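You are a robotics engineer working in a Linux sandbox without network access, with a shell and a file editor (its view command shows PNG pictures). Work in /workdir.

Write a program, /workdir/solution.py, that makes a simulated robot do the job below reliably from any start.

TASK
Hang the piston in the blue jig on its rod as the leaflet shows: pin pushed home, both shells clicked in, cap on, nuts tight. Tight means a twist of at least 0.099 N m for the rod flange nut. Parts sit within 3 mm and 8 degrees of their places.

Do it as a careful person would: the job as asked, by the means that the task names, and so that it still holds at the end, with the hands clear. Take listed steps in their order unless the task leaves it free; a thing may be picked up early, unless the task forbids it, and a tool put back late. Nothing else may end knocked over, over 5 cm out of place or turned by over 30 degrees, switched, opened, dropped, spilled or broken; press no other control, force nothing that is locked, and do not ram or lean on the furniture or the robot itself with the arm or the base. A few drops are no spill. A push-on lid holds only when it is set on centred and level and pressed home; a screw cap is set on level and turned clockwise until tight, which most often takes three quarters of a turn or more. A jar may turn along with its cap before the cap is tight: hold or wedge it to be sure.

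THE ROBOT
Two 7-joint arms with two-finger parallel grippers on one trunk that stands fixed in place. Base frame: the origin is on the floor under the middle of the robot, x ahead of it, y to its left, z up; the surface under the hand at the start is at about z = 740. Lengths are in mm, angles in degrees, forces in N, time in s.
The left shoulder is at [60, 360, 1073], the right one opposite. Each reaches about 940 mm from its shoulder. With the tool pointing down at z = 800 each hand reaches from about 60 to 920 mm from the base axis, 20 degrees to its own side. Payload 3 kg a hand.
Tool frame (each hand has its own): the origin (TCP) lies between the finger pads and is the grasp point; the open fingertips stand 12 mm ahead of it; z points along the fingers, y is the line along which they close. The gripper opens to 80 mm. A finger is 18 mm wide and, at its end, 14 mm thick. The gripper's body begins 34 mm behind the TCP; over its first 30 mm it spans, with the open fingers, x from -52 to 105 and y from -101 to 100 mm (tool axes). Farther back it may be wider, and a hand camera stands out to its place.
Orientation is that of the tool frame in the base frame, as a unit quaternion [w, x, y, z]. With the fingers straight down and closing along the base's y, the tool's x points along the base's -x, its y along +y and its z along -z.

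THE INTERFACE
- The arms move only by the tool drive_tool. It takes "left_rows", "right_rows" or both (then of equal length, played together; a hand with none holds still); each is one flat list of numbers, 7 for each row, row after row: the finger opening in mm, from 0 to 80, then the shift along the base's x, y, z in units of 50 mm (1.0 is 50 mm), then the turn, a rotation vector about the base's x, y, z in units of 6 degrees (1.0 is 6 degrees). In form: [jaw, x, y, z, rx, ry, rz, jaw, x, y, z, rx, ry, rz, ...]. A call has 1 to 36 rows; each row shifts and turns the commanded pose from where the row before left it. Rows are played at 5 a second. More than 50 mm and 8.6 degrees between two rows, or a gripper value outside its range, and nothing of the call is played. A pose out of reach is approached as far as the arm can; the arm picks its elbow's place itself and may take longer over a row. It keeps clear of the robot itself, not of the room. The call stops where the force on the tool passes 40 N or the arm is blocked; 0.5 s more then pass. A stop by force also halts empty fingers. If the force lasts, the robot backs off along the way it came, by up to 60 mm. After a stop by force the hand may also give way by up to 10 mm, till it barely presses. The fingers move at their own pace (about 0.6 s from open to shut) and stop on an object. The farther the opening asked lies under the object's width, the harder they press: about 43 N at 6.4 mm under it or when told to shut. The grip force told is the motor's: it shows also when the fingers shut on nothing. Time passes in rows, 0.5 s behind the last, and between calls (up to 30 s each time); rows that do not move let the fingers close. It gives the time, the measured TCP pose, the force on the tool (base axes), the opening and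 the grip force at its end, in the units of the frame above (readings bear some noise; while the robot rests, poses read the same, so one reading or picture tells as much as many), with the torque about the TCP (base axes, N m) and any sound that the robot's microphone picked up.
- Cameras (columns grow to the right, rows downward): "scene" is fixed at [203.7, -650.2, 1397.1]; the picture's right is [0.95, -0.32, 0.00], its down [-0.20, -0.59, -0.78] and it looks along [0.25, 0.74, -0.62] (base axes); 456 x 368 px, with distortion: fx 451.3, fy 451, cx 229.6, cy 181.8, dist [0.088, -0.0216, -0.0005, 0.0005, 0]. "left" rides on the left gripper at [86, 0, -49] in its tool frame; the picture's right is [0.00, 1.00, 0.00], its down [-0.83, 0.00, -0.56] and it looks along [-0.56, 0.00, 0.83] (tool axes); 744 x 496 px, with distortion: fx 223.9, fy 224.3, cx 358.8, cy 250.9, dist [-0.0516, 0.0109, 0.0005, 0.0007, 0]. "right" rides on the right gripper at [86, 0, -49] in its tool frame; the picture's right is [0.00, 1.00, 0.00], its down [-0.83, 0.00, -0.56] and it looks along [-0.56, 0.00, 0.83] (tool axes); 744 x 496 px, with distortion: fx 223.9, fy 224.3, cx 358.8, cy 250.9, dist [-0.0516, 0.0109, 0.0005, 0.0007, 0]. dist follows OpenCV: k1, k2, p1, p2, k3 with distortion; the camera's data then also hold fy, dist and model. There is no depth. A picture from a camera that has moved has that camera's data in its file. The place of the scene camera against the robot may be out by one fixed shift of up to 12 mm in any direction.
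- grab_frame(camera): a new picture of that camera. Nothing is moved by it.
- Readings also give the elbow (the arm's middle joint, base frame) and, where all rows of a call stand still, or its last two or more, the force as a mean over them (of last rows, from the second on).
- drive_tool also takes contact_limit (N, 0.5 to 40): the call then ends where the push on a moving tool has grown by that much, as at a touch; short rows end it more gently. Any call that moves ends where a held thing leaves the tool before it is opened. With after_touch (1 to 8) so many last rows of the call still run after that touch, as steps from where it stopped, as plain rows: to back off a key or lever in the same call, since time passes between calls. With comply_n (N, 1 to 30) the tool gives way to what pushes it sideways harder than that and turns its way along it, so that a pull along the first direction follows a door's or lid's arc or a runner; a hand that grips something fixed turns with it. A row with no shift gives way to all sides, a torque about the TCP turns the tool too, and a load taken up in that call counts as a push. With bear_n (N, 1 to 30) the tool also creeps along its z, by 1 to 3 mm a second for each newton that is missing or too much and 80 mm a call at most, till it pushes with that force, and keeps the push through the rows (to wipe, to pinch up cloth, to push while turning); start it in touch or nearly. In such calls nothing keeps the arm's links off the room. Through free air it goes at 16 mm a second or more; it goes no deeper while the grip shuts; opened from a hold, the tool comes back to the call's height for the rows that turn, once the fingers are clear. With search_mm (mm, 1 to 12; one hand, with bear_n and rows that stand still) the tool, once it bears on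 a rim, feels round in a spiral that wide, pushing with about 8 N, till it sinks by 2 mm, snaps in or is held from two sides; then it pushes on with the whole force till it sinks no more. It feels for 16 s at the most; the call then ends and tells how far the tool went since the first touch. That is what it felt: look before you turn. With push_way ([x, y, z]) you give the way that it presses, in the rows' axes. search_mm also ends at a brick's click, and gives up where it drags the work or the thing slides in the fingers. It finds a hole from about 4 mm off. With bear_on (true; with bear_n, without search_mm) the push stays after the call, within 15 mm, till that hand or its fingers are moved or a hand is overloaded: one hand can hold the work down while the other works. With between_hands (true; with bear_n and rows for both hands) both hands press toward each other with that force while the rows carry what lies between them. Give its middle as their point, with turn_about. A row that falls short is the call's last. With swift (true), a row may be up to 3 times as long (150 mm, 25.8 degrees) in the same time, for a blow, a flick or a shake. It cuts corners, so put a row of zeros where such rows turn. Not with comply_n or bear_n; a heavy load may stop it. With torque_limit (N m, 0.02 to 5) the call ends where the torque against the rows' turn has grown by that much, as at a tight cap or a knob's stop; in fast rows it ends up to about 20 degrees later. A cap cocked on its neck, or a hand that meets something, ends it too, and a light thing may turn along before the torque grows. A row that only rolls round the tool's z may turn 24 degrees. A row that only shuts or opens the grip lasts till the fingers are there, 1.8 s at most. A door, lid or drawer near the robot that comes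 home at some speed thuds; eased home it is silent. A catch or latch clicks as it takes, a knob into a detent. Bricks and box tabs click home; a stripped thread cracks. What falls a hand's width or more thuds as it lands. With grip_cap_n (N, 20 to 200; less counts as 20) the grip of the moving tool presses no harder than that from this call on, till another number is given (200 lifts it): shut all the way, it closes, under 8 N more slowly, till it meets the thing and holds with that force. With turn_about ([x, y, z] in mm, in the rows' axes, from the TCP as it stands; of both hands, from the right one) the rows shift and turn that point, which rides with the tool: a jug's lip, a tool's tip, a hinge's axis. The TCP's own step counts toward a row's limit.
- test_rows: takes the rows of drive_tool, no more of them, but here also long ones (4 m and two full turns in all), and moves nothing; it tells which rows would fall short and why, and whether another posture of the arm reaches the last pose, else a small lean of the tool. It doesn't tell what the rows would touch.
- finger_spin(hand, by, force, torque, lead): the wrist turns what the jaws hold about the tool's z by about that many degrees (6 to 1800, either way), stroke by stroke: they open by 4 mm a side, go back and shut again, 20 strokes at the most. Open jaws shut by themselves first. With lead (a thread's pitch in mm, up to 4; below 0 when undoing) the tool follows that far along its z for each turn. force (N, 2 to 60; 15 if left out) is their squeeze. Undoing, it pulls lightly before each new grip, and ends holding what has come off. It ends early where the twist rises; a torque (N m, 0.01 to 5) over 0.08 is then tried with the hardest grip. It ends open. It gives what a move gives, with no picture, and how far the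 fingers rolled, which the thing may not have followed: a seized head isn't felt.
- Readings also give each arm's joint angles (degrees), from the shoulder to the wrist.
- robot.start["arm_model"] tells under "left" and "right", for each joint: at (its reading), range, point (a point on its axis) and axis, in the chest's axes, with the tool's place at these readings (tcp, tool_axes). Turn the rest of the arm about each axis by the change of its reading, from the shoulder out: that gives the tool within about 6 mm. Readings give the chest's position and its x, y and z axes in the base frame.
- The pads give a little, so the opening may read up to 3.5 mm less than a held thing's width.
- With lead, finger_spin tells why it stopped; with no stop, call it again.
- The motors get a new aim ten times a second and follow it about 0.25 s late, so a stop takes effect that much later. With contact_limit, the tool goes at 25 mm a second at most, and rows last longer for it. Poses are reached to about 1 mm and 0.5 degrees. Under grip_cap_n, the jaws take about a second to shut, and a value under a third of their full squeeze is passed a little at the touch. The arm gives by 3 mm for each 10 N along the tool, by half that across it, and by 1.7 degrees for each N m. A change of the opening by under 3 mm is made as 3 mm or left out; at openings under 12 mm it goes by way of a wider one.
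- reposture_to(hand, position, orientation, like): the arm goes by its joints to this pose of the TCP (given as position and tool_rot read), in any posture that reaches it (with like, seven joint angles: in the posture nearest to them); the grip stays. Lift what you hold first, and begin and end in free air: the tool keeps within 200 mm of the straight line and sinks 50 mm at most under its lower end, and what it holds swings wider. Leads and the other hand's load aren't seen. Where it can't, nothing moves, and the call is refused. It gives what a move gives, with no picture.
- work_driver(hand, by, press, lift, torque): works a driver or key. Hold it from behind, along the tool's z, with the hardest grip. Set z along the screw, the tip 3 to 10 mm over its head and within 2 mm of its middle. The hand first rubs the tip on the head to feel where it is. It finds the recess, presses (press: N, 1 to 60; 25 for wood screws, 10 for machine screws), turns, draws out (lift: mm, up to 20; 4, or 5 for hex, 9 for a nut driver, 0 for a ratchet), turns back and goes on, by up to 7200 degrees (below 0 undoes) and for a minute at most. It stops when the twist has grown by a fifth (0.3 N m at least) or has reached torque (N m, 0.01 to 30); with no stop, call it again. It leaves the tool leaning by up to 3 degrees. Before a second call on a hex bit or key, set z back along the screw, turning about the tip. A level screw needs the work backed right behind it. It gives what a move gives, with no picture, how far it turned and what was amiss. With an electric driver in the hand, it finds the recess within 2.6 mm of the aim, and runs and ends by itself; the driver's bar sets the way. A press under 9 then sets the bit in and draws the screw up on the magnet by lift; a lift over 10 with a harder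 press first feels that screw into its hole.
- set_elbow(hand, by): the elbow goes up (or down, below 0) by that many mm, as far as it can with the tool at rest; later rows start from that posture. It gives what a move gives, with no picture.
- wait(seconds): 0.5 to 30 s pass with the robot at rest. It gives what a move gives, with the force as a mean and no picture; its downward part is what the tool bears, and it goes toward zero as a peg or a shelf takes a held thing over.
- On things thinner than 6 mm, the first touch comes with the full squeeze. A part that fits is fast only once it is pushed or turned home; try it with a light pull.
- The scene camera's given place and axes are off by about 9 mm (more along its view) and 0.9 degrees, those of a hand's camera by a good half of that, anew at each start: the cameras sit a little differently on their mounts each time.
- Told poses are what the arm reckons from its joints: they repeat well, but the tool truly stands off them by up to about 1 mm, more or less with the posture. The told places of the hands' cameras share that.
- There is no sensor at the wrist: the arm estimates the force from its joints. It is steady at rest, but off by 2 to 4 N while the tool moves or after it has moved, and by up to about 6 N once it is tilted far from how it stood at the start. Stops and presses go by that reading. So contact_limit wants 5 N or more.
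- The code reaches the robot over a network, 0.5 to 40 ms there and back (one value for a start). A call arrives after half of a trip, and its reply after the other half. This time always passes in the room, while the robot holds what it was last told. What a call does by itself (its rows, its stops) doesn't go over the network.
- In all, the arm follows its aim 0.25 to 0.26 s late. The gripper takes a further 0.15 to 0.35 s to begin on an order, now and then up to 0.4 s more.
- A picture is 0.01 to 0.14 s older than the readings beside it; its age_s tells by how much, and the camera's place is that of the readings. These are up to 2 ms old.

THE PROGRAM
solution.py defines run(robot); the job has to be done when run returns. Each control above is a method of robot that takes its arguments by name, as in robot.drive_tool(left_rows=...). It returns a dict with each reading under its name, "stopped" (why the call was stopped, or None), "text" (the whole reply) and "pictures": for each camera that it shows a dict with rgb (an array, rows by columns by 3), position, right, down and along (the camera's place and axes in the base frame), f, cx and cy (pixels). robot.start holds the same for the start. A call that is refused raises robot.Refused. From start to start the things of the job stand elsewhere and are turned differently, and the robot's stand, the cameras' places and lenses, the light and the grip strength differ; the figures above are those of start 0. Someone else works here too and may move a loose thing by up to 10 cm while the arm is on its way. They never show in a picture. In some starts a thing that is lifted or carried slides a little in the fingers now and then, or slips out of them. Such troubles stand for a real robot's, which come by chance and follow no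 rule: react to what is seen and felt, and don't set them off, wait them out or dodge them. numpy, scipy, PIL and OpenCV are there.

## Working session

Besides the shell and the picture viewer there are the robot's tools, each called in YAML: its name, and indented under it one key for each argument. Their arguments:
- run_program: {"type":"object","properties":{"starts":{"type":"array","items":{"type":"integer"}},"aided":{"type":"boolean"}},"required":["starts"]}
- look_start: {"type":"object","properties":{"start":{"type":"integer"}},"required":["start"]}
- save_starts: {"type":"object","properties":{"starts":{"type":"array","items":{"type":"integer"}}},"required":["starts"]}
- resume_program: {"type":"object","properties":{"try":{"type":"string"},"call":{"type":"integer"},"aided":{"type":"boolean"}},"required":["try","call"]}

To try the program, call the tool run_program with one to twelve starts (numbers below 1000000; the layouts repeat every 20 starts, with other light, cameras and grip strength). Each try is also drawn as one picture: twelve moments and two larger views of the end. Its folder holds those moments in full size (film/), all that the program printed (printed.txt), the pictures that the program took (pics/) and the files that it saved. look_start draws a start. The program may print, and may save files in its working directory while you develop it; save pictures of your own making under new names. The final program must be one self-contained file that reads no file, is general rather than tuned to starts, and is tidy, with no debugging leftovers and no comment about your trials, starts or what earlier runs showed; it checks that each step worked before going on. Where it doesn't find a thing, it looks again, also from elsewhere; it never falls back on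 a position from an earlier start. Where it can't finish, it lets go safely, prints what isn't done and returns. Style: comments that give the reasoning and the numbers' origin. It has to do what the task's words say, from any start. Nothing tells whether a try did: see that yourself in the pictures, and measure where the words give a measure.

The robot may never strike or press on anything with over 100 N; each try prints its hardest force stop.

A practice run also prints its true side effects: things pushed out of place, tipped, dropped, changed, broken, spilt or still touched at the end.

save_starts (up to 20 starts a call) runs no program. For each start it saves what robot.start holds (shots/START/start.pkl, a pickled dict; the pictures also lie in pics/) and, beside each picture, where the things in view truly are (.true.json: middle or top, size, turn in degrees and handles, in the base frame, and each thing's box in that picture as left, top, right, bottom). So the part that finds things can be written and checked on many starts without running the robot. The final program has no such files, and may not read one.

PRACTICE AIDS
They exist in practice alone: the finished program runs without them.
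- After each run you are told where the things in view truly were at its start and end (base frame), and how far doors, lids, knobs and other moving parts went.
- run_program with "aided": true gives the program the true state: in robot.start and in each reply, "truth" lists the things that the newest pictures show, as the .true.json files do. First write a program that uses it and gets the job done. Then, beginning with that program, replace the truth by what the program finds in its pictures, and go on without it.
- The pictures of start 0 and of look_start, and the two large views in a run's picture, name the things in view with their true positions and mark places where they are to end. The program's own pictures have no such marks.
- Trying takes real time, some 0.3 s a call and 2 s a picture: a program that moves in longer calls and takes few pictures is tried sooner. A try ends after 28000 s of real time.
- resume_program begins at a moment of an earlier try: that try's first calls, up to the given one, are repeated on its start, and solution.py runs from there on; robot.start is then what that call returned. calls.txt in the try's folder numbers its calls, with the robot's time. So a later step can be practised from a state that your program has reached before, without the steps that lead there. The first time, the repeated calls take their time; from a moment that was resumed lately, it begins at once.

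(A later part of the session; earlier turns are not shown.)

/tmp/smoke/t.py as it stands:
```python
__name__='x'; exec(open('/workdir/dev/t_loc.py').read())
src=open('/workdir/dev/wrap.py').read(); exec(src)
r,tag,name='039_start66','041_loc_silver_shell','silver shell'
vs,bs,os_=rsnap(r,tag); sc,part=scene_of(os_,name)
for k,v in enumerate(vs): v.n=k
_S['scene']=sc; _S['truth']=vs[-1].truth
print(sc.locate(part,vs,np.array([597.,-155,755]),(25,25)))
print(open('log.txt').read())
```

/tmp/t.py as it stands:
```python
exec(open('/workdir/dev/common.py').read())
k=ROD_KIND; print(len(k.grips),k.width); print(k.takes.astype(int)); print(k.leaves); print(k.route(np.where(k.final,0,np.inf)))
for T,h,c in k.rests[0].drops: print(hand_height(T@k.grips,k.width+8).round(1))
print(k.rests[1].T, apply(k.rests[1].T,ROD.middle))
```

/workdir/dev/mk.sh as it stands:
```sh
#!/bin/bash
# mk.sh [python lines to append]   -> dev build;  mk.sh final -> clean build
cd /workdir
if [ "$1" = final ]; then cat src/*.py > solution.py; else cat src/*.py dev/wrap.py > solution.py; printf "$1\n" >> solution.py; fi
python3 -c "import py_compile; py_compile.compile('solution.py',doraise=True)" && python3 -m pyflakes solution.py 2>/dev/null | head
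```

```bash
cd /workdir && cat dev/two.sh; head -30 dev/t_stock.py; head -20 dev/t_false.py; nproc
```

```text
#!/bin/bash
cd /workdir; export OMP_NUM_THREADS=1
timeout 560 python3 dev/$1 0 "${@:2}" > /tmp/a0.txt 2>&1 & timeout 560 python3 dev/$1 1 "${@:2}" > /tmp/a1.txt 2>&1; wait; sort /tmp/a0.txt /tmp/a1.txt
# t_stock.py RUNGLOB part(0/1) [fix]: take_stock on the first survey of each run, against the truth
__name__='x'; exec(open('/workdir/dev/t_loc.py').read())
for d in sorted(sum([glob.glob("/workdir/runs/"+g+"*") for g in sys.argv[2].split(",")],[]))[int(sys.argv[1])::2]:
  r=d.split('/')[-1]; f=sorted(glob.glob(d+'/s*_loc_rod.pkl'))
  if not f: continue
  vs,bs,os_=rsnap(r,f[0].split('/')[-1][1:-4])
  if len(vs)<10: continue
  parts=[Part(n,KINDS[n],{'copper shell':True,'silver shell':False}.get(n)) for n in ('rod','cap','pin','copper shell','silver shell','first nut','second nut')]
  sc=Scene(parts if len(sys.argv)<4 else []); sc.floor=740.
  for b in os_:
    if b.name in ('jig','piston','neighbour'): b.solid=SOL[b.name]; sc.fixed[b.name]=b
  sc.fixed['leaflet']=Body(LEAFLET, shift(125, 0, 0) @ pose(sc.fixed['jig'].T[:3, 3]))
  M={}
  for v in vs: v.mount=M.setdefault(v.side,v.mount)
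  sc.calibrate(vs)
  t=time.process_time(); sc.take_stock(vs); tr=[t for v in vs for t in v.truth]; out=[]
  for p in sc.loose:
    c=[np.array(t['centre']) for t in tr if t['name'].endswith(NAMES[p.name])]
    e=min(norm(x-p.middle) for x in c) if p.body and c else -1
    out.append(p.name[:3]+(' NONE' if not p.body else ' %.2f'%p.body.score+('' if e<4 else ' ERR%.0f'%e)))
  print(r[:3]+r[9:],' '.join('%s %.2f'%(n[:2],sc.fixed[n].score) if n in sc.fixed else n+' NONE' for n in ('leaflet','tray','board')),'|',' '.join(out),'%.0fs'%(time.process_time()-t),flush=True)
__name__='x'; exec(open('/workdir/dev/t_loc.py').read())
cases=pickle.load(open('/workdir/dev/nutcases.pkl','rb'))
cases+=[('042_start74',t,90,-119,np.array([345,138,747.]),1) for t in ('037','150','175','188')]
n=0; best=[]
for r,tag,tilt,yaw,c,_ in cases[int(sys.argv[1])::2]:
    vs,bs,os_=rsnap(r,tag); sc,part=scene_of(os_,'first nut'); part.last=c
    for t in {tuple(t['centre']) for v in vs for t in v.truth if t['name'].endswith('nut')}:
        sc.fixed[str(t)]=Body(Solid(Prism(2,-7,8,circle(11,n=12))),pose(t))
    m=sc.locate(part,vs,c,(150,150)); n+=1
    if m: print(r[:3],r[9:],tag[:3],'FALSE m %.2f'%m,apply(part.body.T,NUT.middle).round(),part.body.T[2,:3].round(2),flush=True)
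    best.append(max([sc.merit(part,h) for h in part.hunches]+[0]))
print(n,np.sort(best)[::-1][:12])
2
```

```bash
cd /workdir && dev/mk.sh "TRIES=12" && tail -2 solution.py | cut -c1-80 && cd /tmp/smoke && timeout 300 python3 t.py 2>&1 | tail -3; rm -rf /workdir/dev/src_bak9; cp -r /workdir/src /workdir/dev/src_bak9; df -h /workdir | tail -1
```

```text
STEPS = 0; RESUME = None
TRIES=12
locate silver shell half (25, 25): [597.5, -158.4, 755.0] up [0.96, -0.19, -0.19] score 0.50 LEAN TRUE-est [0.5, 0.4, 0.0] tilt 100 yaw -145.0 (cpu 13s)
PRINT 0.4184605984996594

/dev/vda        252G  8.4G   73G  11% /
```

run_program:
  starts: [74,81,82,83,85,87,88,89]
  aided: true

```text
start 74: the program ran to its end; ended at 1485 s after 750 calls; force stops 0; side effects: none; picture: runs/046_start74/film.png
truly, at the start (base frame, mm): short connecting rod middle [501.0, 200.0, 751.0], turned -154.0 degrees; short wrist pin middle [433.0, -150.0, 757.0], turned -81.0 degrees; rod cap middle [585.0, 95.0, 754.0], turned 100.0 degrees; copper bearing shell middle [352.0, -26.0, 749.0], turned 176.0 degrees; silver bearing shell middle [595.0, -18.0, 749.0], turned -6.0 degrees; rod flange nut middle [568.0, -124.0, 746.0], turned -69.0 degrees; rod flange nut middle [500.0, -73.0, 746.0], turned -171.0 degrees; shell board middle [440.0, -189.0, 751.0], turned -171.0 degrees; scrap tray middle [530.0, -430.0, 755.0], turned -90.0 degrees; new piston middle [500.0, 0.0, 779.0], turned -180.0 degrees; leaflet middle [763.0, 74.0, 873.0], turned -92.0 degrees
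truly, at the end (base frame, mm): short connecting rod middle [500.0, 0.0, 851.0], turned 1.0 degrees; short wrist pin middle [500.0, 0.0, 783.0], turned -87.0 degrees; rod cap middle [500.0, 0.0, 909.0], turned 1.0 degrees; copper bearing shell middle [500.0, 0.0, 884.0], turned 0.0 degrees; rod flange nut middle [500.0, 30.0, 929.0], turned -157.0 degrees; rod flange nut middle [500.0, -30.0, 929.0], turned 141.0 degrees; pump cover middle [350.0, -695.0, 755.0], turned -90.0 degrees; hex key middle [350.0, -835.0, 788.0], turned -90.0 degrees; wear plate middle [350.0, -545.0, 743.0], turned -90.0 degrees; cover screw middle [462.0, -760.0, 766.0], turned -90.0 degrees; key block middle [350.0, -835.0, 760.0], turned -90.0 degrees; new gear middle [515.0, -767.0, 783.0], turned -90.0 degrees; cover screw middle [462.0, -830.0, 766.0], turned -90.0 degrees; gear block middle [490.0, -795.0, 755.0], turned -90.0 degrees; new gear middle [515.0, -823.0, 783.0], turned -90.0 degrees; rusty gear middle [601.0, -760.0, 757.0], turned -90.0 degrees
Setback: the pin slipped out of the fingers
Setback: the cap slipped out of the fingers
Setback: the cap slipped out of the fingers
Setback: the cap slipped out of the fingers
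Done: pin home, both shells clicked in, cap on, both nuts tight.
calls 750 views 117 time 1486 cpu 325

start 81: the program ran to its end; ended at 968 s after 437 calls; force stops 0; side effects: none; picture: runs/046_start81/film.png
truly, at the start (base frame, mm): short connecting rod middle [677.0, 221.0, 751.0], turned -164.0 degrees; short wrist pin middle [656.0, -84.0, 757.0], turned -95.0 degrees; rod cap middle [517.0, -42.0, 754.0], turned -2.0 degrees; copper bearing shell middle [526.0, -141.0, 749.0], turned 108.0 degrees; silver bearing shell middle [473.0, -197.0, 749.0], turned 134.0 degrees; rod flange nut middle [453.0, 111.0, 746.0], turned -67.0 degrees; rod flange nut middle [785.0, -118.0, 746.0], turned -13.0 degrees; shell board middle [652.0, -124.0, 751.0], turned 175.0 degrees; new piston middle [650.0, 50.0, 779.0], turned -180.0 degrees; scrap tray middle [680.0, -380.0, 755.0], turned -90.0 degrees; wear plate middle [500.0, -495.0, 743.0], turned -90.0 degrees
truly, at the end (base frame, mm): short connecting rod middle [650.0, 50.0, 851.0], turned 0.0 degrees; short wrist pin middle [649.0, 50.0, 783.0], turned 89.0 degrees; rod cap middle [650.0, 49.0, 909.0], turned -180.0 degrees; silver bearing shell middle [650.0, 49.0, 906.0], turned -179.0 degrees; rod flange nut middle [650.0, 20.0, 929.0], turned -159.0 degrees; hex key middle [500.0, -785.0, 788.0], turned -90.0 degrees; pump cover middle [500.0, -645.0, 755.0], turned -90.0 degrees; key block middle [500.0, -785.0, 760.0], turned -90.0 degrees; wear plate middle [500.0, -495.0, 743.0], turned -90.0 degrees; cover screw middle [612.0, -710.0, 766.0], turned -90.0 degrees; gear block middle [640.0, -745.0, 755.0], turned -90.0 degrees; new gear middle [665.0, -717.0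, 783.0], turned -90.0 degrees
Done: pin home, both shells clicked in, cap on, both nuts tight.
calls 437 views 69 time 968 cpu 190

start 82: the program ran to its end; ended at 2457 s after 1336 calls; force stops 0; side effects: none; picture: runs/046_start82/film.png
truly, at the start (base frame, mm): short connecting rod middle [380.0, 157.0, 751.0], turned -94.0 degrees; short wrist pin middle [414.0, -87.0, 757.0], turned -83.0 degrees; rod cap middle [523.0, 169.0, 754.0], turned -108.0 degrees; copper bearing shell middle [302.0, 68.0, 749.0], turned -92.0 degrees; silver bearing shell middle [559.0, -94.0, 749.0], turned -49.0 degrees; rod flange nut middle [319.0, -184.0, 746.0], turned 50.0 degrees; rod flange nut middle [336.0, -144.0, 746.0], turned -173.0 degrees; new piston middle [450.0, 50.0, 779.0], turned -180.0 degrees; leaflet middle [704.0, 46.0, 873.0], turned -89.0 degrees; scrap tray middle [480.0, -380.0, 755.0], turned -90.0 degrees; shell board middle [419.0, -127.0, 751.0], turned -173.0 degrees; leaflet middle [749.0, -570.0, 873.0], turned -90.0 degrees; shop rag middle [1050.0, -140.0, 945.0], its own corners [[1150.0, -239.0, 945.0], [1150.0, -41.0, 945.0], [950.0, -42.0, 945.0], [952.0, -238.0, 945.0]], 100% lying open
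truly, at the end (base frame, mm): short connecting rod middle [449.0, 50.0, 851.0], turned 0.0 degrees; rod cap middle [449.0, 50.0, 909.0], turned 0.0 degrees; rod flange nut middle [449.0, 20.0, 929.0], turned 141.0 degrees; rod flange nut middle [450.0, 80.0, 929.0], turned -101.0 degrees; hex key middle [300.0, -785.0, 788.0], turned -90.0 degrees; pump cover middle [300.0, -645.0, 755.0], turned -90.0 degrees; cover screw middle [412.0, -710.0, 766.0], turned -90.0 degrees; key block middle [300.0, -785.0, 760.0], turned -90.0 degrees; new gear middle [465.0, -717.0, 783.0], turned -90.0 degrees; cover screw middle [412.0, -780.0, 766.0], turned -90.0 degrees; gear block middle [440.0, -745.0, 755.0], turned -90.0 degrees; new gear middle [465.0, -773.0, 783.0], turned -90.0 degrees; wear plate middle [300.0, -495.0, 743.0], turned -90.0 degrees; rusty gear middle [551.0, -710.0, 757.0], turned -90.0 degrees; rusty gear middle [551.0, -780.0, 757.0], turned -90.0 degrees; scrap tray middle [480.0, -380.0, 755.0], turned -90.0 degrees
Setback: the first nut slipped out of the fingers
Setback: the first nut is no longer where it was seen
Done: pin home, both shells clicked in, cap on, both nuts tight.
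calls 1336 views 243 time 2457 cpu 701

start 83: the program ran to its end; ended at 1147 s after 527 calls; force stops 0; side effects: none; picture: runs/046_start83/film.png
truly, at the start (base frame, mm): short connecting rod middle [484.0, 82.0, 751.0], turned 173.0 degrees; short wrist pin middle [487.0, -193.0, 757.0], turned -89.0 degrees; rod cap middle [691.0, 184.0, 754.0], turned 141.0 degrees; copper bearing shell middle [380.0, -230.0, 749.0], turned 49.0 degrees; silver bearing shell middle [449.0, -66.0, 749.0], turned 43.0 degrees; rod flange nut middle [566.0, -146.0, 746.0], turned 52.0 degrees; rod flange nut middle [620.0, -97.0, 746.0], turned -13.0 degrees; new piston middle [550.0, -50.0, 779.0], turned -180.0 degrees; shell board middle [488.0, -233.0, 751.0], turned -179.0 degrees; leaflet middle [807.0, -99.0, 873.0], turned -97.0 degrees; scrap tray middle [580.0, -480.0, 755.0], turned -90.0 degrees
truly, at the end (base frame, mm): short connecting rod middle [550.0, -50.0, 851.0], turned 1.0 degrees; short wrist pin middle [550.0, -50.0, 783.0], turned -89.0 degrees; rod cap middle [550.0, -50.0, 909.0], turned 0.0 degrees; copper bearing shell middle [550.0, -50.0, 884.0], turned -177.0 degrees; rod flange nut middle [550.0, -80.0, 929.0], turned -96.0 degrees; rod flange nut middle [549.0, -20.0, 929.0], turned -157.0 degrees; pump cover middle [400.0, -745.0, 755.0], turned -90.0 degrees; wear plate middle [400.0, -595.0, 743.0], turned -90.0 degrees; hex key middle [400.0, -885.0, 788.0], turned -90.0 degrees; key block middle [400.0, -885.0, 760.0], turned -90.0 degrees; cover screw middle [512.0, -810.0, 766.0], turned -90.0 degrees; new gear middle [565.0, -817.0, 783.0], turned -90.0 degrees; cover screw middle [512.0, -880.0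, 766.0], turned -90.0 degrees; gear block middle [540.0, -845.0, 755.0], turned -90.0 degrees; new gear middle [565.0, -873.0, 783.0], turned -90.0 degrees; scrap tray middle [580.0, -480.0, 755.0], turned -90.0 degrees
Setback: the rod would not go in
Done: pin home, both shells clicked in, cap on, both nuts tight.
calls 527 views 69 time 1147 cpu 225

start 85: the program ran to its end; ended at 1298 s after 649 calls; force stops 0; side effects: none; picture: runs/046_start85/film.png
truly, at the start (base frame, mm): short connecting rod middle [481.0, 183.0, 751.0], turned -163.0 degrees; short wrist pin middle [513.0, -53.0, 757.0], turned -93.0 degrees; rod cap middle [630.0, 241.0, 754.0], turned -7.0 degrees; copper bearing shell middle [579.0, -267.0, 749.0], turned 9.0 degrees; silver bearing shell middle [355.0, -63.0, 749.0], turned 59.0 degrees; rod flange nut middle [666.0, -12.0, 746.0], turned 4.0 degrees; rod flange nut middle [614.0, 71.0, 746.0], turned 126.0 degrees; shell board middle [510.0, -93.0, 751.0], turned 177.0 degrees; leaflet middle [847.0, 18.0, 873.0], turned -86.0 degrees; new piston middle [550.0, 50.0, 779.0], turned -180.0 degrees; scrap tray middle [580.0, -380.0, 755.0], turned -90.0 degrees
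truly, at the end (base frame, mm): short connecting rod middle [550.0, 50.0, 851.0], turned 1.0 degrees; rod cap middle [550.0, 50.0, 909.0], turned 1.0 degrees; copper bearing shell middle [550.0, 50.0, 884.0], turned -179.0 degrees; rod flange nut middle [550.0, 20.0, 929.0], turned -97.0 degrees; rod flange nut middle [549.0, 80.0, 929.0], turned -97.0 degrees; hex key middle [400.0, -785.0, 788.0], turned -90.0 degrees; pump cover middle [400.0, -645.0, 755.0], turned -90.0 degrees; key block middle [400.0, -785.0, 760.0], turned -90.0 degrees; cover screw middle [512.0, -710.0, 766.0], turned -90.0 degrees; wear plate middle [400.0, -495.0, 743.0], turned -90.0 degrees; cover screw middle [512.0, -780.0, 766.0], turned -90.0 degrees; new gear middle [565.0, -717.0, 783.0], turned -90.0 degrees; gear block middle [540.0, -745.0, 755.0], turned -90.0 degrees; new gear middle [565.0, -773.0, 783.0], turned -90.0 degrees; rusty gear middle [651.0, -710.0, 757.0], turned -90.0 degrees; rusty gear middle [651.0, -780.0, 757.0], turned -90.0 degrees
Setback: the rod slipped out of the fingers
Setback: the silver shell slipped out of the fingers
Setback: the cap slipped out of the fingers
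Done: pin home, both shells clicked in, cap on, both nuts tight.
calls 649 views 105 time 1298 cpu 263

start 87: the program ran to its end; ended at 1426 s after 661 calls; force stops 0; side effects: none; picture: runs/046_start87/film.png
truly, at the start (base frame, mm): short connecting rod middle [428.0, 124.0, 751.0], turned -173.0 degrees; short wrist pin middle [581.0, -165.0, 757.0], turned -80.0 degrees; rod cap middle [604.0, 34.0, 754.0], turned -76.0 degrees; copper bearing shell middle [517.0, -89.0, 749.0], turned 87.0 degrees; silver bearing shell middle [431.0, -161.0, 749.0], turned -68.0 degrees; rod flange nut middle [301.0, -154.0, 746.0], turned 7.0 degrees; rod flange nut middle [445.0, -118.0, 746.0], turned 153.0 degrees; shell board middle [588.0, -205.0, 751.0], turned -170.0 degrees; scrap tray middle [530.0, -430.0, 755.0], turned -90.0 degrees; leaflet middle [784.0, -10.0, 873.0], turned -85.0 degrees; new piston middle [500.0, 0.0, 779.0], turned -180.0 degrees
truly, at the end (base frame, mm): short connecting rod middle [500.0, 0.0, 851.0], turned 1.0 degrees; rod cap middle [499.0, 0.0, 909.0], turned 0.0 degrees; copper bearing shell middle [500.0, 0.0, 884.0], turned 1.0 degrees; rod flange nut middle [499.0, 30.0, 929.0], turned 22.0 degrees; rod flange nut middle [500.0, -30.0, 929.0], turned -37.0 degrees; pump cover middle [350.0, -695.0, 755.0], turned -90.0 degrees; hex key middle [350.0, -835.0, 788.0], turned -90.0 degrees; wear plate middle [350.0, -545.0, 743.0], turned -90.0 degrees; cover screw middle [462.0, -760.0, 766.0], turned -90.0 degrees; key block middle [350.0, -835.0, 760.0], turned -90.0 degrees; new gear middle [515.0, -767.0, 783.0], turned -90.0 degrees; cover screw middle [462.0, -830.0, 766.0], turned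 -90.0 degrees; gear block middle [490.0, -795.0, 755.0], turned -90.0 degrees; new gear middle [515.0, -823.0, 783.0], turned -90.0 degrees; rusty gear middle [601.0, -760.0, 757.0], turned -90.0 degrees; scrap tray middle [530.0, -430.0, 755.0], turned -90.0 degrees
Setback: the cap is no longer where it was seen
Setback: the cap would not go in
Done: pin home, both shells clicked in, cap on, both nuts tight.
calls 661 views 92 time 1426 cpu 243

start 88: the program ran to its end; ended at 1380 s after 699 calls; force stops 0; side effects: none; picture: runs/046_start88/film.png
truly, at the start (base frame, mm): short connecting rod middle [618.0, 209.0, 751.0], turned -164.0 degrees; short wrist pin middle [693.0, -170.0, 757.0], turned -94.0 degrees; rod cap middle [553.0, 25.0, 754.0], turned 88.0 degrees; copper bearing shell middle [542.0, -203.0, 749.0], turned 170.0 degrees; silver bearing shell middle [527.0, -39.0, 749.0], turned 115.0 degrees; rod flange nut middle [739.0, 40.0, 746.0], turned 95.0 degrees; rod flange nut middle [499.0, -189.0, 746.0], turned 178.0 degrees; shell board middle [690.0, -210.0, 751.0], turned 176.0 degrees; new piston middle [650.0, 0.0, 779.0], turned -180.0 degrees; scrap tray middle [680.0, -430.0, 755.0], turned -90.0 degrees
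truly, at the end (base frame, mm): short connecting rod middle [650.0, 0.0, 851.0], turned -1.0 degrees; short wrist pin middle [650.0, 0.0, 783.0], turned 87.0 degrees; rod cap middle [650.0, 0.0, 909.0], turned -1.0 degrees; copper bearing shell middle [650.0, 0.0, 884.0], turned -2.0 degrees; silver bearing shell middle [650.0, 0.0, 906.0], turned 179.0 degrees; rod flange nut middle [650.0, 30.0, 929.0], turned 21.0 degrees; rod flange nut middle [649.0, -30.0, 929.0], turned -39.0 degrees; pump cover middle [500.0, -695.0, 755.0], turned -90.0 degrees; hex key middle [500.0, -835.0, 788.0], turned -90.0 degrees; wear plate middle [500.0, -545.0, 743.0], turned -90.0 degrees; key block middle [500.0, -835.0, 760.0], turned -90.0 degrees; cover screw middle [612.0, -760.0, 766.0], turned -90.0 degrees; cover screw middle [612.0, -830.0, 766.0], turned -90.0 degrees; new gear middle [665.0, -767.0, 783.0], turned -90.0 degrees; gear block middle [640.0, -795.0, 755.0], turned -90.0 degrees
Setback: the first nut would not go in
Setback: the second nut would not go in
Done: pin home, both shells clicked in, cap on, both nuts tight.
calls 699 views 88 time 1380 cpu 256

start 89: the program ran to its end; ended at 1489 s after 687 calls; force stops 0; side effects: none; picture: runs/046_start89/film.png
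truly, at the start (base frame, mm): short connecting rod middle [598.0, 123.0, 751.0], turned 166.0 degrees; short wrist pin middle [617.0, -122.0, 757.0], turned -93.0 degrees; rod cap middle [501.0, -24.0, 754.0], turned 2.0 degrees; copper bearing shell middle [697.0, -161.0, 749.0], turned 159.0 degrees; silver bearing shell middle [446.0, -138.0, 749.0], turned 51.0 degrees; rod flange nut middle [455.0, -1.0, 746.0], turned -5.0 degrees; rod flange nut middle [381.0, -27.0, 746.0], turned -49.0 degrees; shell board middle [615.0, -162.0, 751.0], turned 177.0 degrees; scrap tray middle [630.0, -430.0, 755.0], turned -90.0 degrees; new piston middle [600.0, 0.0, 779.0], turned -180.0 degrees; wear plate middle [450.0, -545.0, 743.0], turned -90.0 degrees
truly, at the end (base frame, mm): short connecting rod middle [598.0, 0.0, 851.0], turned -9.0 degrees; short wrist pin middle [599.0, 0.0, 783.0], turned 83.0 degrees; rod cap middle [597.0, 0.0, 909.0], turned 171.0 degrees; silver bearing shell middle [597.0, 0.0, 912.0], turned 171.0 degrees; rod flange nut middle [601.0, 30.0, 929.0], turned -48.0 degrees; rod flange nut middle [592.0, -30.0, 929.0], turned 75.0 degrees; pump cover middle [450.0, -695.0, 755.0], turned -90.0 degrees; hex key middle [450.0, -835.0, 788.0], turned -90.0 degrees; wear plate middle [450.0, -545.0, 743.0], turned -90.0 degrees; key block middle [450.0, -835.0, 760.0], turned -90.0 degrees; cover screw middle [562.0, -760.0, 766.0], turned -90.0 degrees; cover screw middle [562.0, -830.0, 766.0], turned -90.0 degrees; new gear middle [615.0, -767.0, 783.0], turned -90.0 degrees; gear block middle [590.0, -795.0, 755.0], turned -90.0 degrees; new gear middle [615.0, -823.0, 783.0], turned -90.0 degrees
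Setback: the rod would not go in
Setback: the rod would not go in
Setback: the copper shell is no longer where it was seen
Setback: the cap slipped out of the fingers
Done: pin home, both shells clicked in, cap on, both nuts tight.
calls 687 views 90 time 1489 cpu 334
```

```bash
cd /workdir && grep -E 'refit|PRINT|===|locate|LOOK|SURVEY|PICK|PUT|HOP|CHOSE|slid|snap' runs/046_start89/log.txt | cut -c1-175 | sed -n 10,200p
```

```text
=== make_room
=== fit_rod
  locate rod half (25, 25): [596.7, 122.8, 751.0] up [-1.0, 0.0, 0.0] score 0.67  TRUE-est [1.3, 0.2, -0.0] tilt 90 yaw 166.0 (cpu 3s)
 PICK rod right grip 8 open 45 cost 24.8 [532.9, 146.4, 758.0] tilt 0 yaw 160
 PUT DOWN rod
  slid? 0.73 [0.8, 0.0, 1.2] -20.0
  refit rod held score 0.14 moved [-0.2, 0.1, -0.0] [-0.0, -0.4, -0.1] at [449.8, 208.7, 795.4] TRUE-est [-2.8, -3.7, -24.4] tilt 110 yaw -120.0
  locate rod half (25, 25): [449.5, 209.3, 751.0] up [-1.0, 0.0, 0.0] score 0.59  TRUE-est [0.5, 1.7, 0.0] tilt 90 yaw -113.0 (cpu 4s)
 PICK rod right grip 2 open 41 cost 12.1 [447.4, 205.5, 755.8] tilt 18 yaw -119
 CHOSE to fit the rod: right #0 cost 3.1 [595.2, 0.0, 845.8] tilt 72 yaw 180 
 slid? 0.35 [8.9, -0.1, -3.9] -3.0
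 refit rod held score 0.04 moved [0.1, -0.0, 0.1] [0.0, 0.1, 0.1] at [598.8, -1.1, 891.8] TRUE-est [2.2, 1.1, 12.2] tilt 6 yaw 0.0
 refit rod  score 0.51 moved [-0.5, -0.7, -0.0] [0.0, -0.0, -0.1] at [599.5, -0.7, 808.5] TRUE-est [1.5, 0.7, 95.5] tilt 6 yaw 0.0
 refit piston  score 0.54 moved [0.0, -0.1, -0.0] [0.0, 0.0, 0.0] at [599.5, -0.8, 779.0] TRUE-est [0.5, 0.8, 0.0] tilt 0 yaw -180.0
PRINT Setback: the rod would not go in
PUT DOWN rod
 slid? 0.44 [5.2, 0.0, 4.6] -4.0
 refit rod held score 0.15 moved [-0.2, -0.0, 0.2] [0.0, 0.1, 0.0] at [429.7, 210.1, 797.0] TRUE-est [-6.7, -0.1, -5.0] tilt 97 yaw 1.0
=== fit_rod
  locate rod half (25, 25): [429.0, 210.6, 751.0] up [-1.0, 0.0, 0.0] score 0.65  TRUE-est [-2.0, -0.6, 0.0] tilt 90 yaw 6.0 (cpu 4s)
 PICK rod left grip 2 open 41 cost 13.3 [433.4, 210.6, 755.8] tilt 18 yaw -0
 CHOSE to fit the rod: left #0 cost 3.4 [594.7, -0.8, 846.0] tilt 72 yaw 180 
 slid? 0.38 [0.4, 0.0, -0.1] -0.0
 refit rod held score 0.38 moved [0.4, 0.0, -0.1] [0.0, -0.1, 0.1] at [599.6, -1.6, 893.0] TRUE-est [0.4, -0.4, 6.0] tilt 4 yaw 0.0
 refit rod  score 0.58 moved [0.5, 0.4, 0.0] [-0.0, 0.0, -0.0] at [600.4, 0.4, 808.5] TRUE-est [-0.4, -2.4, 90.5] tilt 4 yaw 0.0
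 refit piston  score 0.53 moved [0.1, 0.0, -0.0] [-0.0, 0.0, 0.0] at [600.5, 0.5, 779.0] TRUE-est [-0.5, -0.5, 0.0] tilt 0 yaw 180.0
PRINT Setback: the rod would not go in
PUT DOWN rod
 slid? 0.64 [9.7, -0.1, -2.4] -20.0
 refit rod held score -0.06 moved [0.0, -0.0, -0.1] [-0.0, -0.1, -0.0] at [430.0, 210.3, 795.9] TRUE-est [1.0, 7.7, -2.9] tilt 110 yaw -99.0
=== fit_rod
  locate rod half (25, 25): [430.0, 209.3, 751.0] up [-1.0, 0.0, 0.0] score 0.63  TRUE-est [0.0, 0.7, -0.0] tilt 90 yaw -94.0 (cpu 3s)
 PICK rod left grip 2 open 41 cost 15.5 [429.2, 204.9, 755.8] tilt 18 yaw -100
 CHOSE to fit the rod: left #0 cost 6.3 [595.7, 0.5, 846.0] tilt 72 yaw 180 
 slid? 0.68 [5.3, 0.0, -0.5] -2.0
 refit rod held score 0.15 moved [-0.3, 0.0, 0.3] [-0.0, -0.2, -0.0] at [601.0, -0.1, 891.3] TRUE-est [1.0, 0.1, 5.7] tilt 2 yaw 0.0
 refit rod  score 0.64 moved [0.3, 0.3, -0.0] [-0.0, 0.0, -0.1] at [600.2, 0.3, 808.5] TRUE-est [1.8, -0.3, 88.5] tilt 2 yaw 0.0
 refit piston  score 0.64 moved [0.0, 0.1, -0.0] [-0.0, 0.0, 0.1] at [600.2, 0.4, 779.0] TRUE-est [-0.2, -0.4, 0.0] tilt 0 yaw 180.0
 refit rod  score 0.56 moved [-0.4, -0.7, -0.0] [0.2, -0.1, -0.2] at [599.8, -0.2, 851.5] TRUE-est [0.2, 0.2, -0.5] tilt 0 yaw 0.0
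=== fit_pin
  locate pin half (25, 25): [615.7, -121.8, 757.0] up [-0.0, 0.0, 1.0] score 0.46  TRUE-est [1.3, -0.2, 0.0] tilt 90 yaw -93.0 (cpu 6s)
 PICK pin right grip 0 open 42 cost 13.8 [645.7, -123.2, 765.0] tilt 27 yaw 177
 CHOSE to fit the pin: right #47 cost 2.2 [549.2, -1.6, 790.7] tilt 31 yaw -8 
 slid? 0.38 [-0.2, 0.0, -0.2] 1.0
 refit pin held score 0.36 moved [-0.3, 0.0, 0.0] [-0.0, 0.6, -0.0] at [530.5, 0.3, 782.8] TRUE-est [-1.5, 0.7, -0.8] tilt 90 yaw 90.0
 refit rod  score 0.59 moved [0.0, 0.0, 0.0] [0.0, -0.0, 0.0] at [600.0, 0.1, 808.5] TRUE-est [0.0, -0.1, 42.5] tilt 0 yaw 0.0
 refit piston  score 0.33 moved [-0.0, -0.0, -0.0] [0.0, -0.0, -0.0] at [600.0, 0.0, 779.0] TRUE-est [0.0, -0.0, 0.0] tilt 0 yaw 180.0
 refit piston  score 0.33 moved [-0.0, -0.0, -0.0] [0.0, -0.0, -0.0] at [600.0, 0.0, 779.0] TRUE-est [0.0, -0.0, 0.0] tilt 0 yaw 180.0
 CHOSE to push the pin: right #0 cost 3.8 [553.7, 20.7, 789.9] tilt 27 yaw -0 
 refit rod  score 0.60 moved [0.1, -0.2, 0.0] [-0.0, 0.0, 0.1] at [600.0, -0.2, 808.5] TRUE-est [-0.0, 0.2, 42.5] tilt 0 yaw -1.0
 refit piston  score 0.49 moved [-0.0, -0.1, 0.0] [-0.0, -0.0, 0.3] at [600.0, -0.3, 779.0] TRUE-est [0.0, 0.3, -0.0] tilt 0 yaw -180.0
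=== fit_copper
  locate copper shell half (25, 25): NONE TRUE-est [-9.2, -91.0, -0.0] tilt 90 yaw 158.0 (cpu 6s)
  locate copper shell half (130, 130): NONE TRUE-est [-9.2, -91.0, -0.0] tilt 90 yaw 158.0 (cpu 9s)
PRINT Setback: the copper shell is no longer where it was seen
=== fit_copper
 LOOK_AROUND
 locate copper shell half (150, 150): [688.6, -252.2, 749.0] up [-1.0, 0.0, -0.0] score 0.72  TRUE-est [-0.6, 0.2, 0.0] tilt 90 yaw 158.0 (cpu 2s)
  locate copper shell half (25, 25): [687.1, -252.4, 749.0] up [-1.0, 0.0, -0.0] score 0.71  TRUE-est [0.9, 0.4, 0.0] tilt 90 yaw 158.0 
 PICK copper shell right grip 15 open 58 cost 24.5 [694.5, -258.6, 761.0] tilt 25 yaw 140
 PUT DOWN copper shell
  slid? 0.72 [-0.6, 0.1, -0.5] 1.0
  refit copper shell held score 0.73 moved [-0.7, 0.1, -0.1] [-0.0, -0.0, 0.0] at [708.5, -289.8, 797.1] TRUE-est [1.5, 0.8, -0.1] tilt 16 yaw 99.0
  locate copper shell half (25, 25): [710.4, -286.0, 751.0] up [-0.0, 0.19, 0.98] score 0.77  TRUE-est [-1.4, 0.0, -0.0] tilt 11 yaw 100.0 
 PICK copper shell right grip 0 open 31 cost 12.8 [727.9, -282.9, 772.2] tilt 11 yaw 10
 CHOSE to fit the copper shell: right #0 cost 4.1 [600.3, 21.8, 908.2] tilt 0 yaw 90 
 slid? 0.72 [1.8, 0.0, -1.2] -3.0
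 refit copper shell held score 0.59 moved [-0.5, 0.0, 0.3] [-0.0, -0.6, 0.0] at [600.1, 1.5, 943.9] TRUE-est [-0.1, -1.5, -0.9] tilt 4 yaw 179.0
 refit rod  score 0.51 moved [0.1, -0.3, -0.0] [0.0, -0.0, -0.3] at [600.4, 0.1, 851.5] TRUE-est [0.6, -0.1, -0.5] tilt 0 yaw -1.0
 CHOSE to press the copper shell: right #4 cost 2.4 [594.6, 0.1, 898.3] tilt 50 yaw 180 
 refit rod  score 0.44 moved [-0.2, -0.9, -0.0] [-0.0, -0.0, -0.3] at [600.1, -0.8, 851.5] TRUE-est [0.9, 0.8, -0.5] tilt 0 yaw -1.0
 refit rod  score 0.44 moved [-0.2, -0.9, -0.0] [-0.0, -0.0, -0.3] at [600.1, -0.8, 851.5] TRUE-est [0.9, 0.8, -0.5] tilt 0 yaw -1.0
 #420 t786 r drive{'contact_limit': 22} [594.4, 0.5, 894.3] w 0.0 F [-1.5, -0.4, 5.8] J [9, 28, 29, 119, -108, 38, -53]  stopped in row 8 (right hand): the force on the to {'h
=== fit_silver
  locate cap half (25, 25): [501.0, -25.6, 754.0] up [0.0, -0.0, -1.0] score 0.62  TRUE-est [-0.0, 1.6, -0.0] tilt 0 yaw 2.0 
 PICK cap right grip 31 open 36 cost 9.9 [502.1, -58.6, 758.7] tilt 48 yaw -88
 PUT DOWN cap
  slid? 0.74 [0.2, -0.0, 1.3] 1.0
  refit cap held score 0.74 moved [0.6, -0.0, 0.8] [0.1, 0.7, -0.0] at [469.6, 189.3, 799.1] TRUE-est [1.4, 0.7, -0.1] tilt 0 yaw -100.0
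  locate silver shell half (25, 25): [446.2, -138.1, 749.0] up [-1.0, -0.0, 0.0] score 0.65  TRUE-est [-0.2, 0.1, 0.0] tilt 90 yaw 51.0 
 PICK silver shell left grip 6 open 58 cost 23.3 [437.5, -143.9, 762.0] tilt 48 yaw -146
 PUT DOWN silver shell
  slid? 0.83 [-0.3, -0.0, 0.5] -0.0
  refit silver shell held score 0.81 moved [0.0, -0.0, 0.2] [0.0, -0.1, 0.0] at [429.6, -149.8, 797.7] TRUE-est [0.4, -0.2, -0.7] tilt 16 yaw -40.0
  locate silver shell half (25, 25): [432.6, -151.1, 751.0] up [-0.0, 0.19, 0.98] score 0.57  TRUE-est [-0.6, 0.1, 0.0] tilt 11 yaw -40.0 
 PICK silver shell left grip 1 open 31 cost 12.9 [448.3, -132.5, 764.1] tilt 11 yaw -130
 CHOSE to fit the silver shell: left #0 cost 4.3 [491.0, 186.3, 781.2] tilt 0 yaw 170 
 slid? 0.68 [0.1, -0.0, -0.3] 6.0
 refit silver shell held score 0.38 moved [0.1, 0.0, 0.0] [0.0, 0.2, 0.0] at [469.7, 189.6, 791.0] TRUE-est [2.3, -0.6, -3.0] tilt 6 yaw -100.0
 refit cap  score 0.53 moved [0.3, 0.3, -0.0] [-0.0, 0.0, -0.3] at [470.3, 190.4, 754.0] TRUE-est [-0.3, -0.4, 0.0] tilt 0 yaw -100.0
 CHOSE to press the silver shell: left #4 cost 2.1 [469.3, 184.7, 771.3] tilt 50 yaw -100 
 refit cap  score 0.64 moved [0.7, 0.1, -0.0] [-0.0, 0.0, 0.7] at [471.0, 190.4, 754.0] TRUE-est [-1.0, -0.4, 0.0] tilt 0 yaw -100.0
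 #520 t939 l drive{'contact_limit': 22} [471.7, 183.8, 767.0] w 0.0 F [0.2, 1.0, 6.2] J [31, 33, 6, 126, -54, 64, -19]  stopped in row 6 (left hand): the force on the too {'he
=== fit_cap
  locate cap half (25, 25): [470.8, 189.4, 754.0] up [-0.0, -0.0, -1.0] score 0.51  TRUE-est [0.2, -0.4, -0.0] tilt 0 yaw -101.0 (cpu 2s)
 PICK cap left grip 36 open 36 cost 19.8 [501.1, 183.7, 760.8] tilt 12 yaw 169
 PUT DOWN cap
  slid? 0.57 [-0.1, -0.0, 0.2] 0.0
  refit cap held score 0.57 moved [0.1, -0.0, 0.1] [-0.0, 0.0, 0.1] at [490.6, 210.3, 824.0] TRUE-est [-0.6, -0.3, 1.0] tilt 90 yaw -40.0
  locate cap half (25, 25): [489.4, 210.3, 778.5] up [-0.0, 1.0, -0.0] score 0.65  TRUE-est [0.6, -0.3, 0.5] tilt 90 yaw -40.0 (cpu 2s)
 PICK cap left grip 9 open 36 cost 9.7 [493.9, 215.7, 808.5] tilt 90 yaw -67
PRINT Setback: the cap slipped out of the fingers
=== fit_cap
 LOOK_AROUND
 locate cap half (150, 150): [516.9, 240.5, 754.0] up [-0.0, -0.0, 1.0] score 0.61  TRUE-est [0.1, -0.5, -0.0] tilt 0 yaw -41.0 (cpu 2s)
  locate cap half (25, 25): [516.9, 240.9, 754.0] up [-0.0, -0.0, 1.0] score 0.47  TRUE-est [0.1, -0.9, -0.0] tilt 0 yaw -41.0 (cpu 2s)
 PICK cap left grip 10 open 36 cost 9.8 [537.0, 264.3, 760.8] tilt 12 yaw 49
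 CHOSE to fit the cap: left #1 cost 1.2 [599.7, -31.7, 915.8] tilt 12 yaw -91 
 slid? 0.38 [-2.0, 0.1, 2.2] 1.0
 refit cap held score 0.32 moved [0.2, 0.1, 0.1] [-0.0, -0.2, 0.1] at [600.2, 0.4, 959.6] TRUE-est [-1.2, -0.4, 0.4] tilt 0 yaw 180.0
 refit rod  score 0.48 moved [0.0, 0.2, -0.0] [-0.0, -0.0, 0.1] at [600.2, -0.7, 851.5] TRUE-est [0.8, 0.7, -0.5] tilt 0 yaw -1.0
=== fit_nut
  locate first nut half (25, 25): [380.9, -27.2, 746.0] up [-0.0, -0.0, 1.0] score 0.50  TRUE-est [0.1, 0.2, 0.0] tilt 0 yaw -49.0 (cpu 2s)
 PICK first nut left grip 0 open 29 cost 11.5 [380.9, -27.2, 755.2] tilt 0 yaw 163
 CHOSE to fit the first nut: left #4 cost 3.1 [599.8, -30.7, 941.2] tilt 0 yaw -61 
 slid? 0.47 [-0.2, 0.0, 0.2] 1.0
 refit first nut held score 0.47 moved [-0.0, 0.0, 0.1] [0.0, 0.3, -0.0] at [600.1, -31.1, 952.2] TRUE-est [-1.1, -0.9, -0.2] tilt 0 yaw 90.0
 refit rod  score 0.39 moved [0.8, 0.4, 0.0] [0.1, 0.2, 0.1] at [600.8, -0.3, 851.5] TRUE-est [0.2, 0.3, -0.5] tilt 0 yaw -1.0
 refit rod  score 0.39 moved [0.8, 0.4, 0.0] [0.1, 0.2, 0.1] at [600.8, -0.3, 851.5] TRUE-est [0.2, 0.3, -0.5] tilt 0 yaw -1.0
=== square_up
 CHOSE to turn the piston back: left #1 cost 0.8 [601.0, -0.4, 926.0] tilt 0 yaw -91 
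 refit rod  score 0.28 moved [0.3, 0.4, -0.0] [-0.1, 0.1, -2.6] at [601.1, 0.1, 851.5] TRUE-est [-1.1, -0.1, -0.5] tilt 0 yaw -5.0
 refit rod  score 0.39 moved [-0.4, 0.5, -0.0] [-0.1, 0.1, -4.8] at [600.4, 0.2, 851.5] TRUE-est [-0.4, -0.2, -0.5] tilt 0 yaw -5.0
=== fit_nut
  locate second nut half (25, 25): [455.6, -0.6, 746.0] up [0.0, 0.0, 1.0] score 0.55  TRUE-est [-0.6, -0.4, 0.0] tilt 0 yaw -5.0 
 PICK second nut left grip 0 open 29 cost 11.6 [455.6, -0.6, 755.2] tilt 0 yaw -36
 CHOSE to fit the second nut: left #2 cost 3.1 [600.6, 30.2, 941.2] tilt 0 yaw -60 
 slid? 0.52 [-0.1, 0.0, -0.0] 1.0
 refit first nut held score 0.51 moved [-0.0, 0.0, -0.0] [0.0, 0.3, -0.0] at [601.0, 29.6, 951.9] TRUE-est [-1.0, 0.4, 0.1] tilt 0 yaw -30.0
 refit rod  score 0.39 moved [-0.1, 0.4, -0.0] [-0.1, 0.0, -4.8] at [600.3, 0.5, 851.5] TRUE-est [-0.3, -0.5, -0.5] tilt 0 yaw -5.0
 refit rod  score 0.39 moved [-0.1, 0.4, -0.0] [-0.1, 0.0, -4.8] at [600.3, 0.5, 851.5] TRUE-est [-0.3, -0.5, -0.5] tilt 0 yaw -5.0
=== square_up
 CHOSE to turn the piston back: left #1 cost 0.8 [600.5, 0.6, 926.0] tilt 0 yaw -95 
 refit rod  score 0.24 moved [-0.6, -0.4, -0.0] [0.0, 0.1, -0.4] at [599.6, 0.2, 851.4] TRUE-est [-1.6, -0.2, -0.4] tilt 1 yaw -9.0
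 refit rod  score 0.40 moved [-3.2, -0.5, -0.0] [0.0, -0.3, -3.9] at [597.3, 0.0, 851.4] TRUE-est [0.7, -0.0, -0.4] tilt 1 yaw -9.0
=== stand_back
PRINT Done: pin home, both shells clicked in, cap on, both nuts tight.
PRINT calls 687 views 90 time 1489 cpu 334
```

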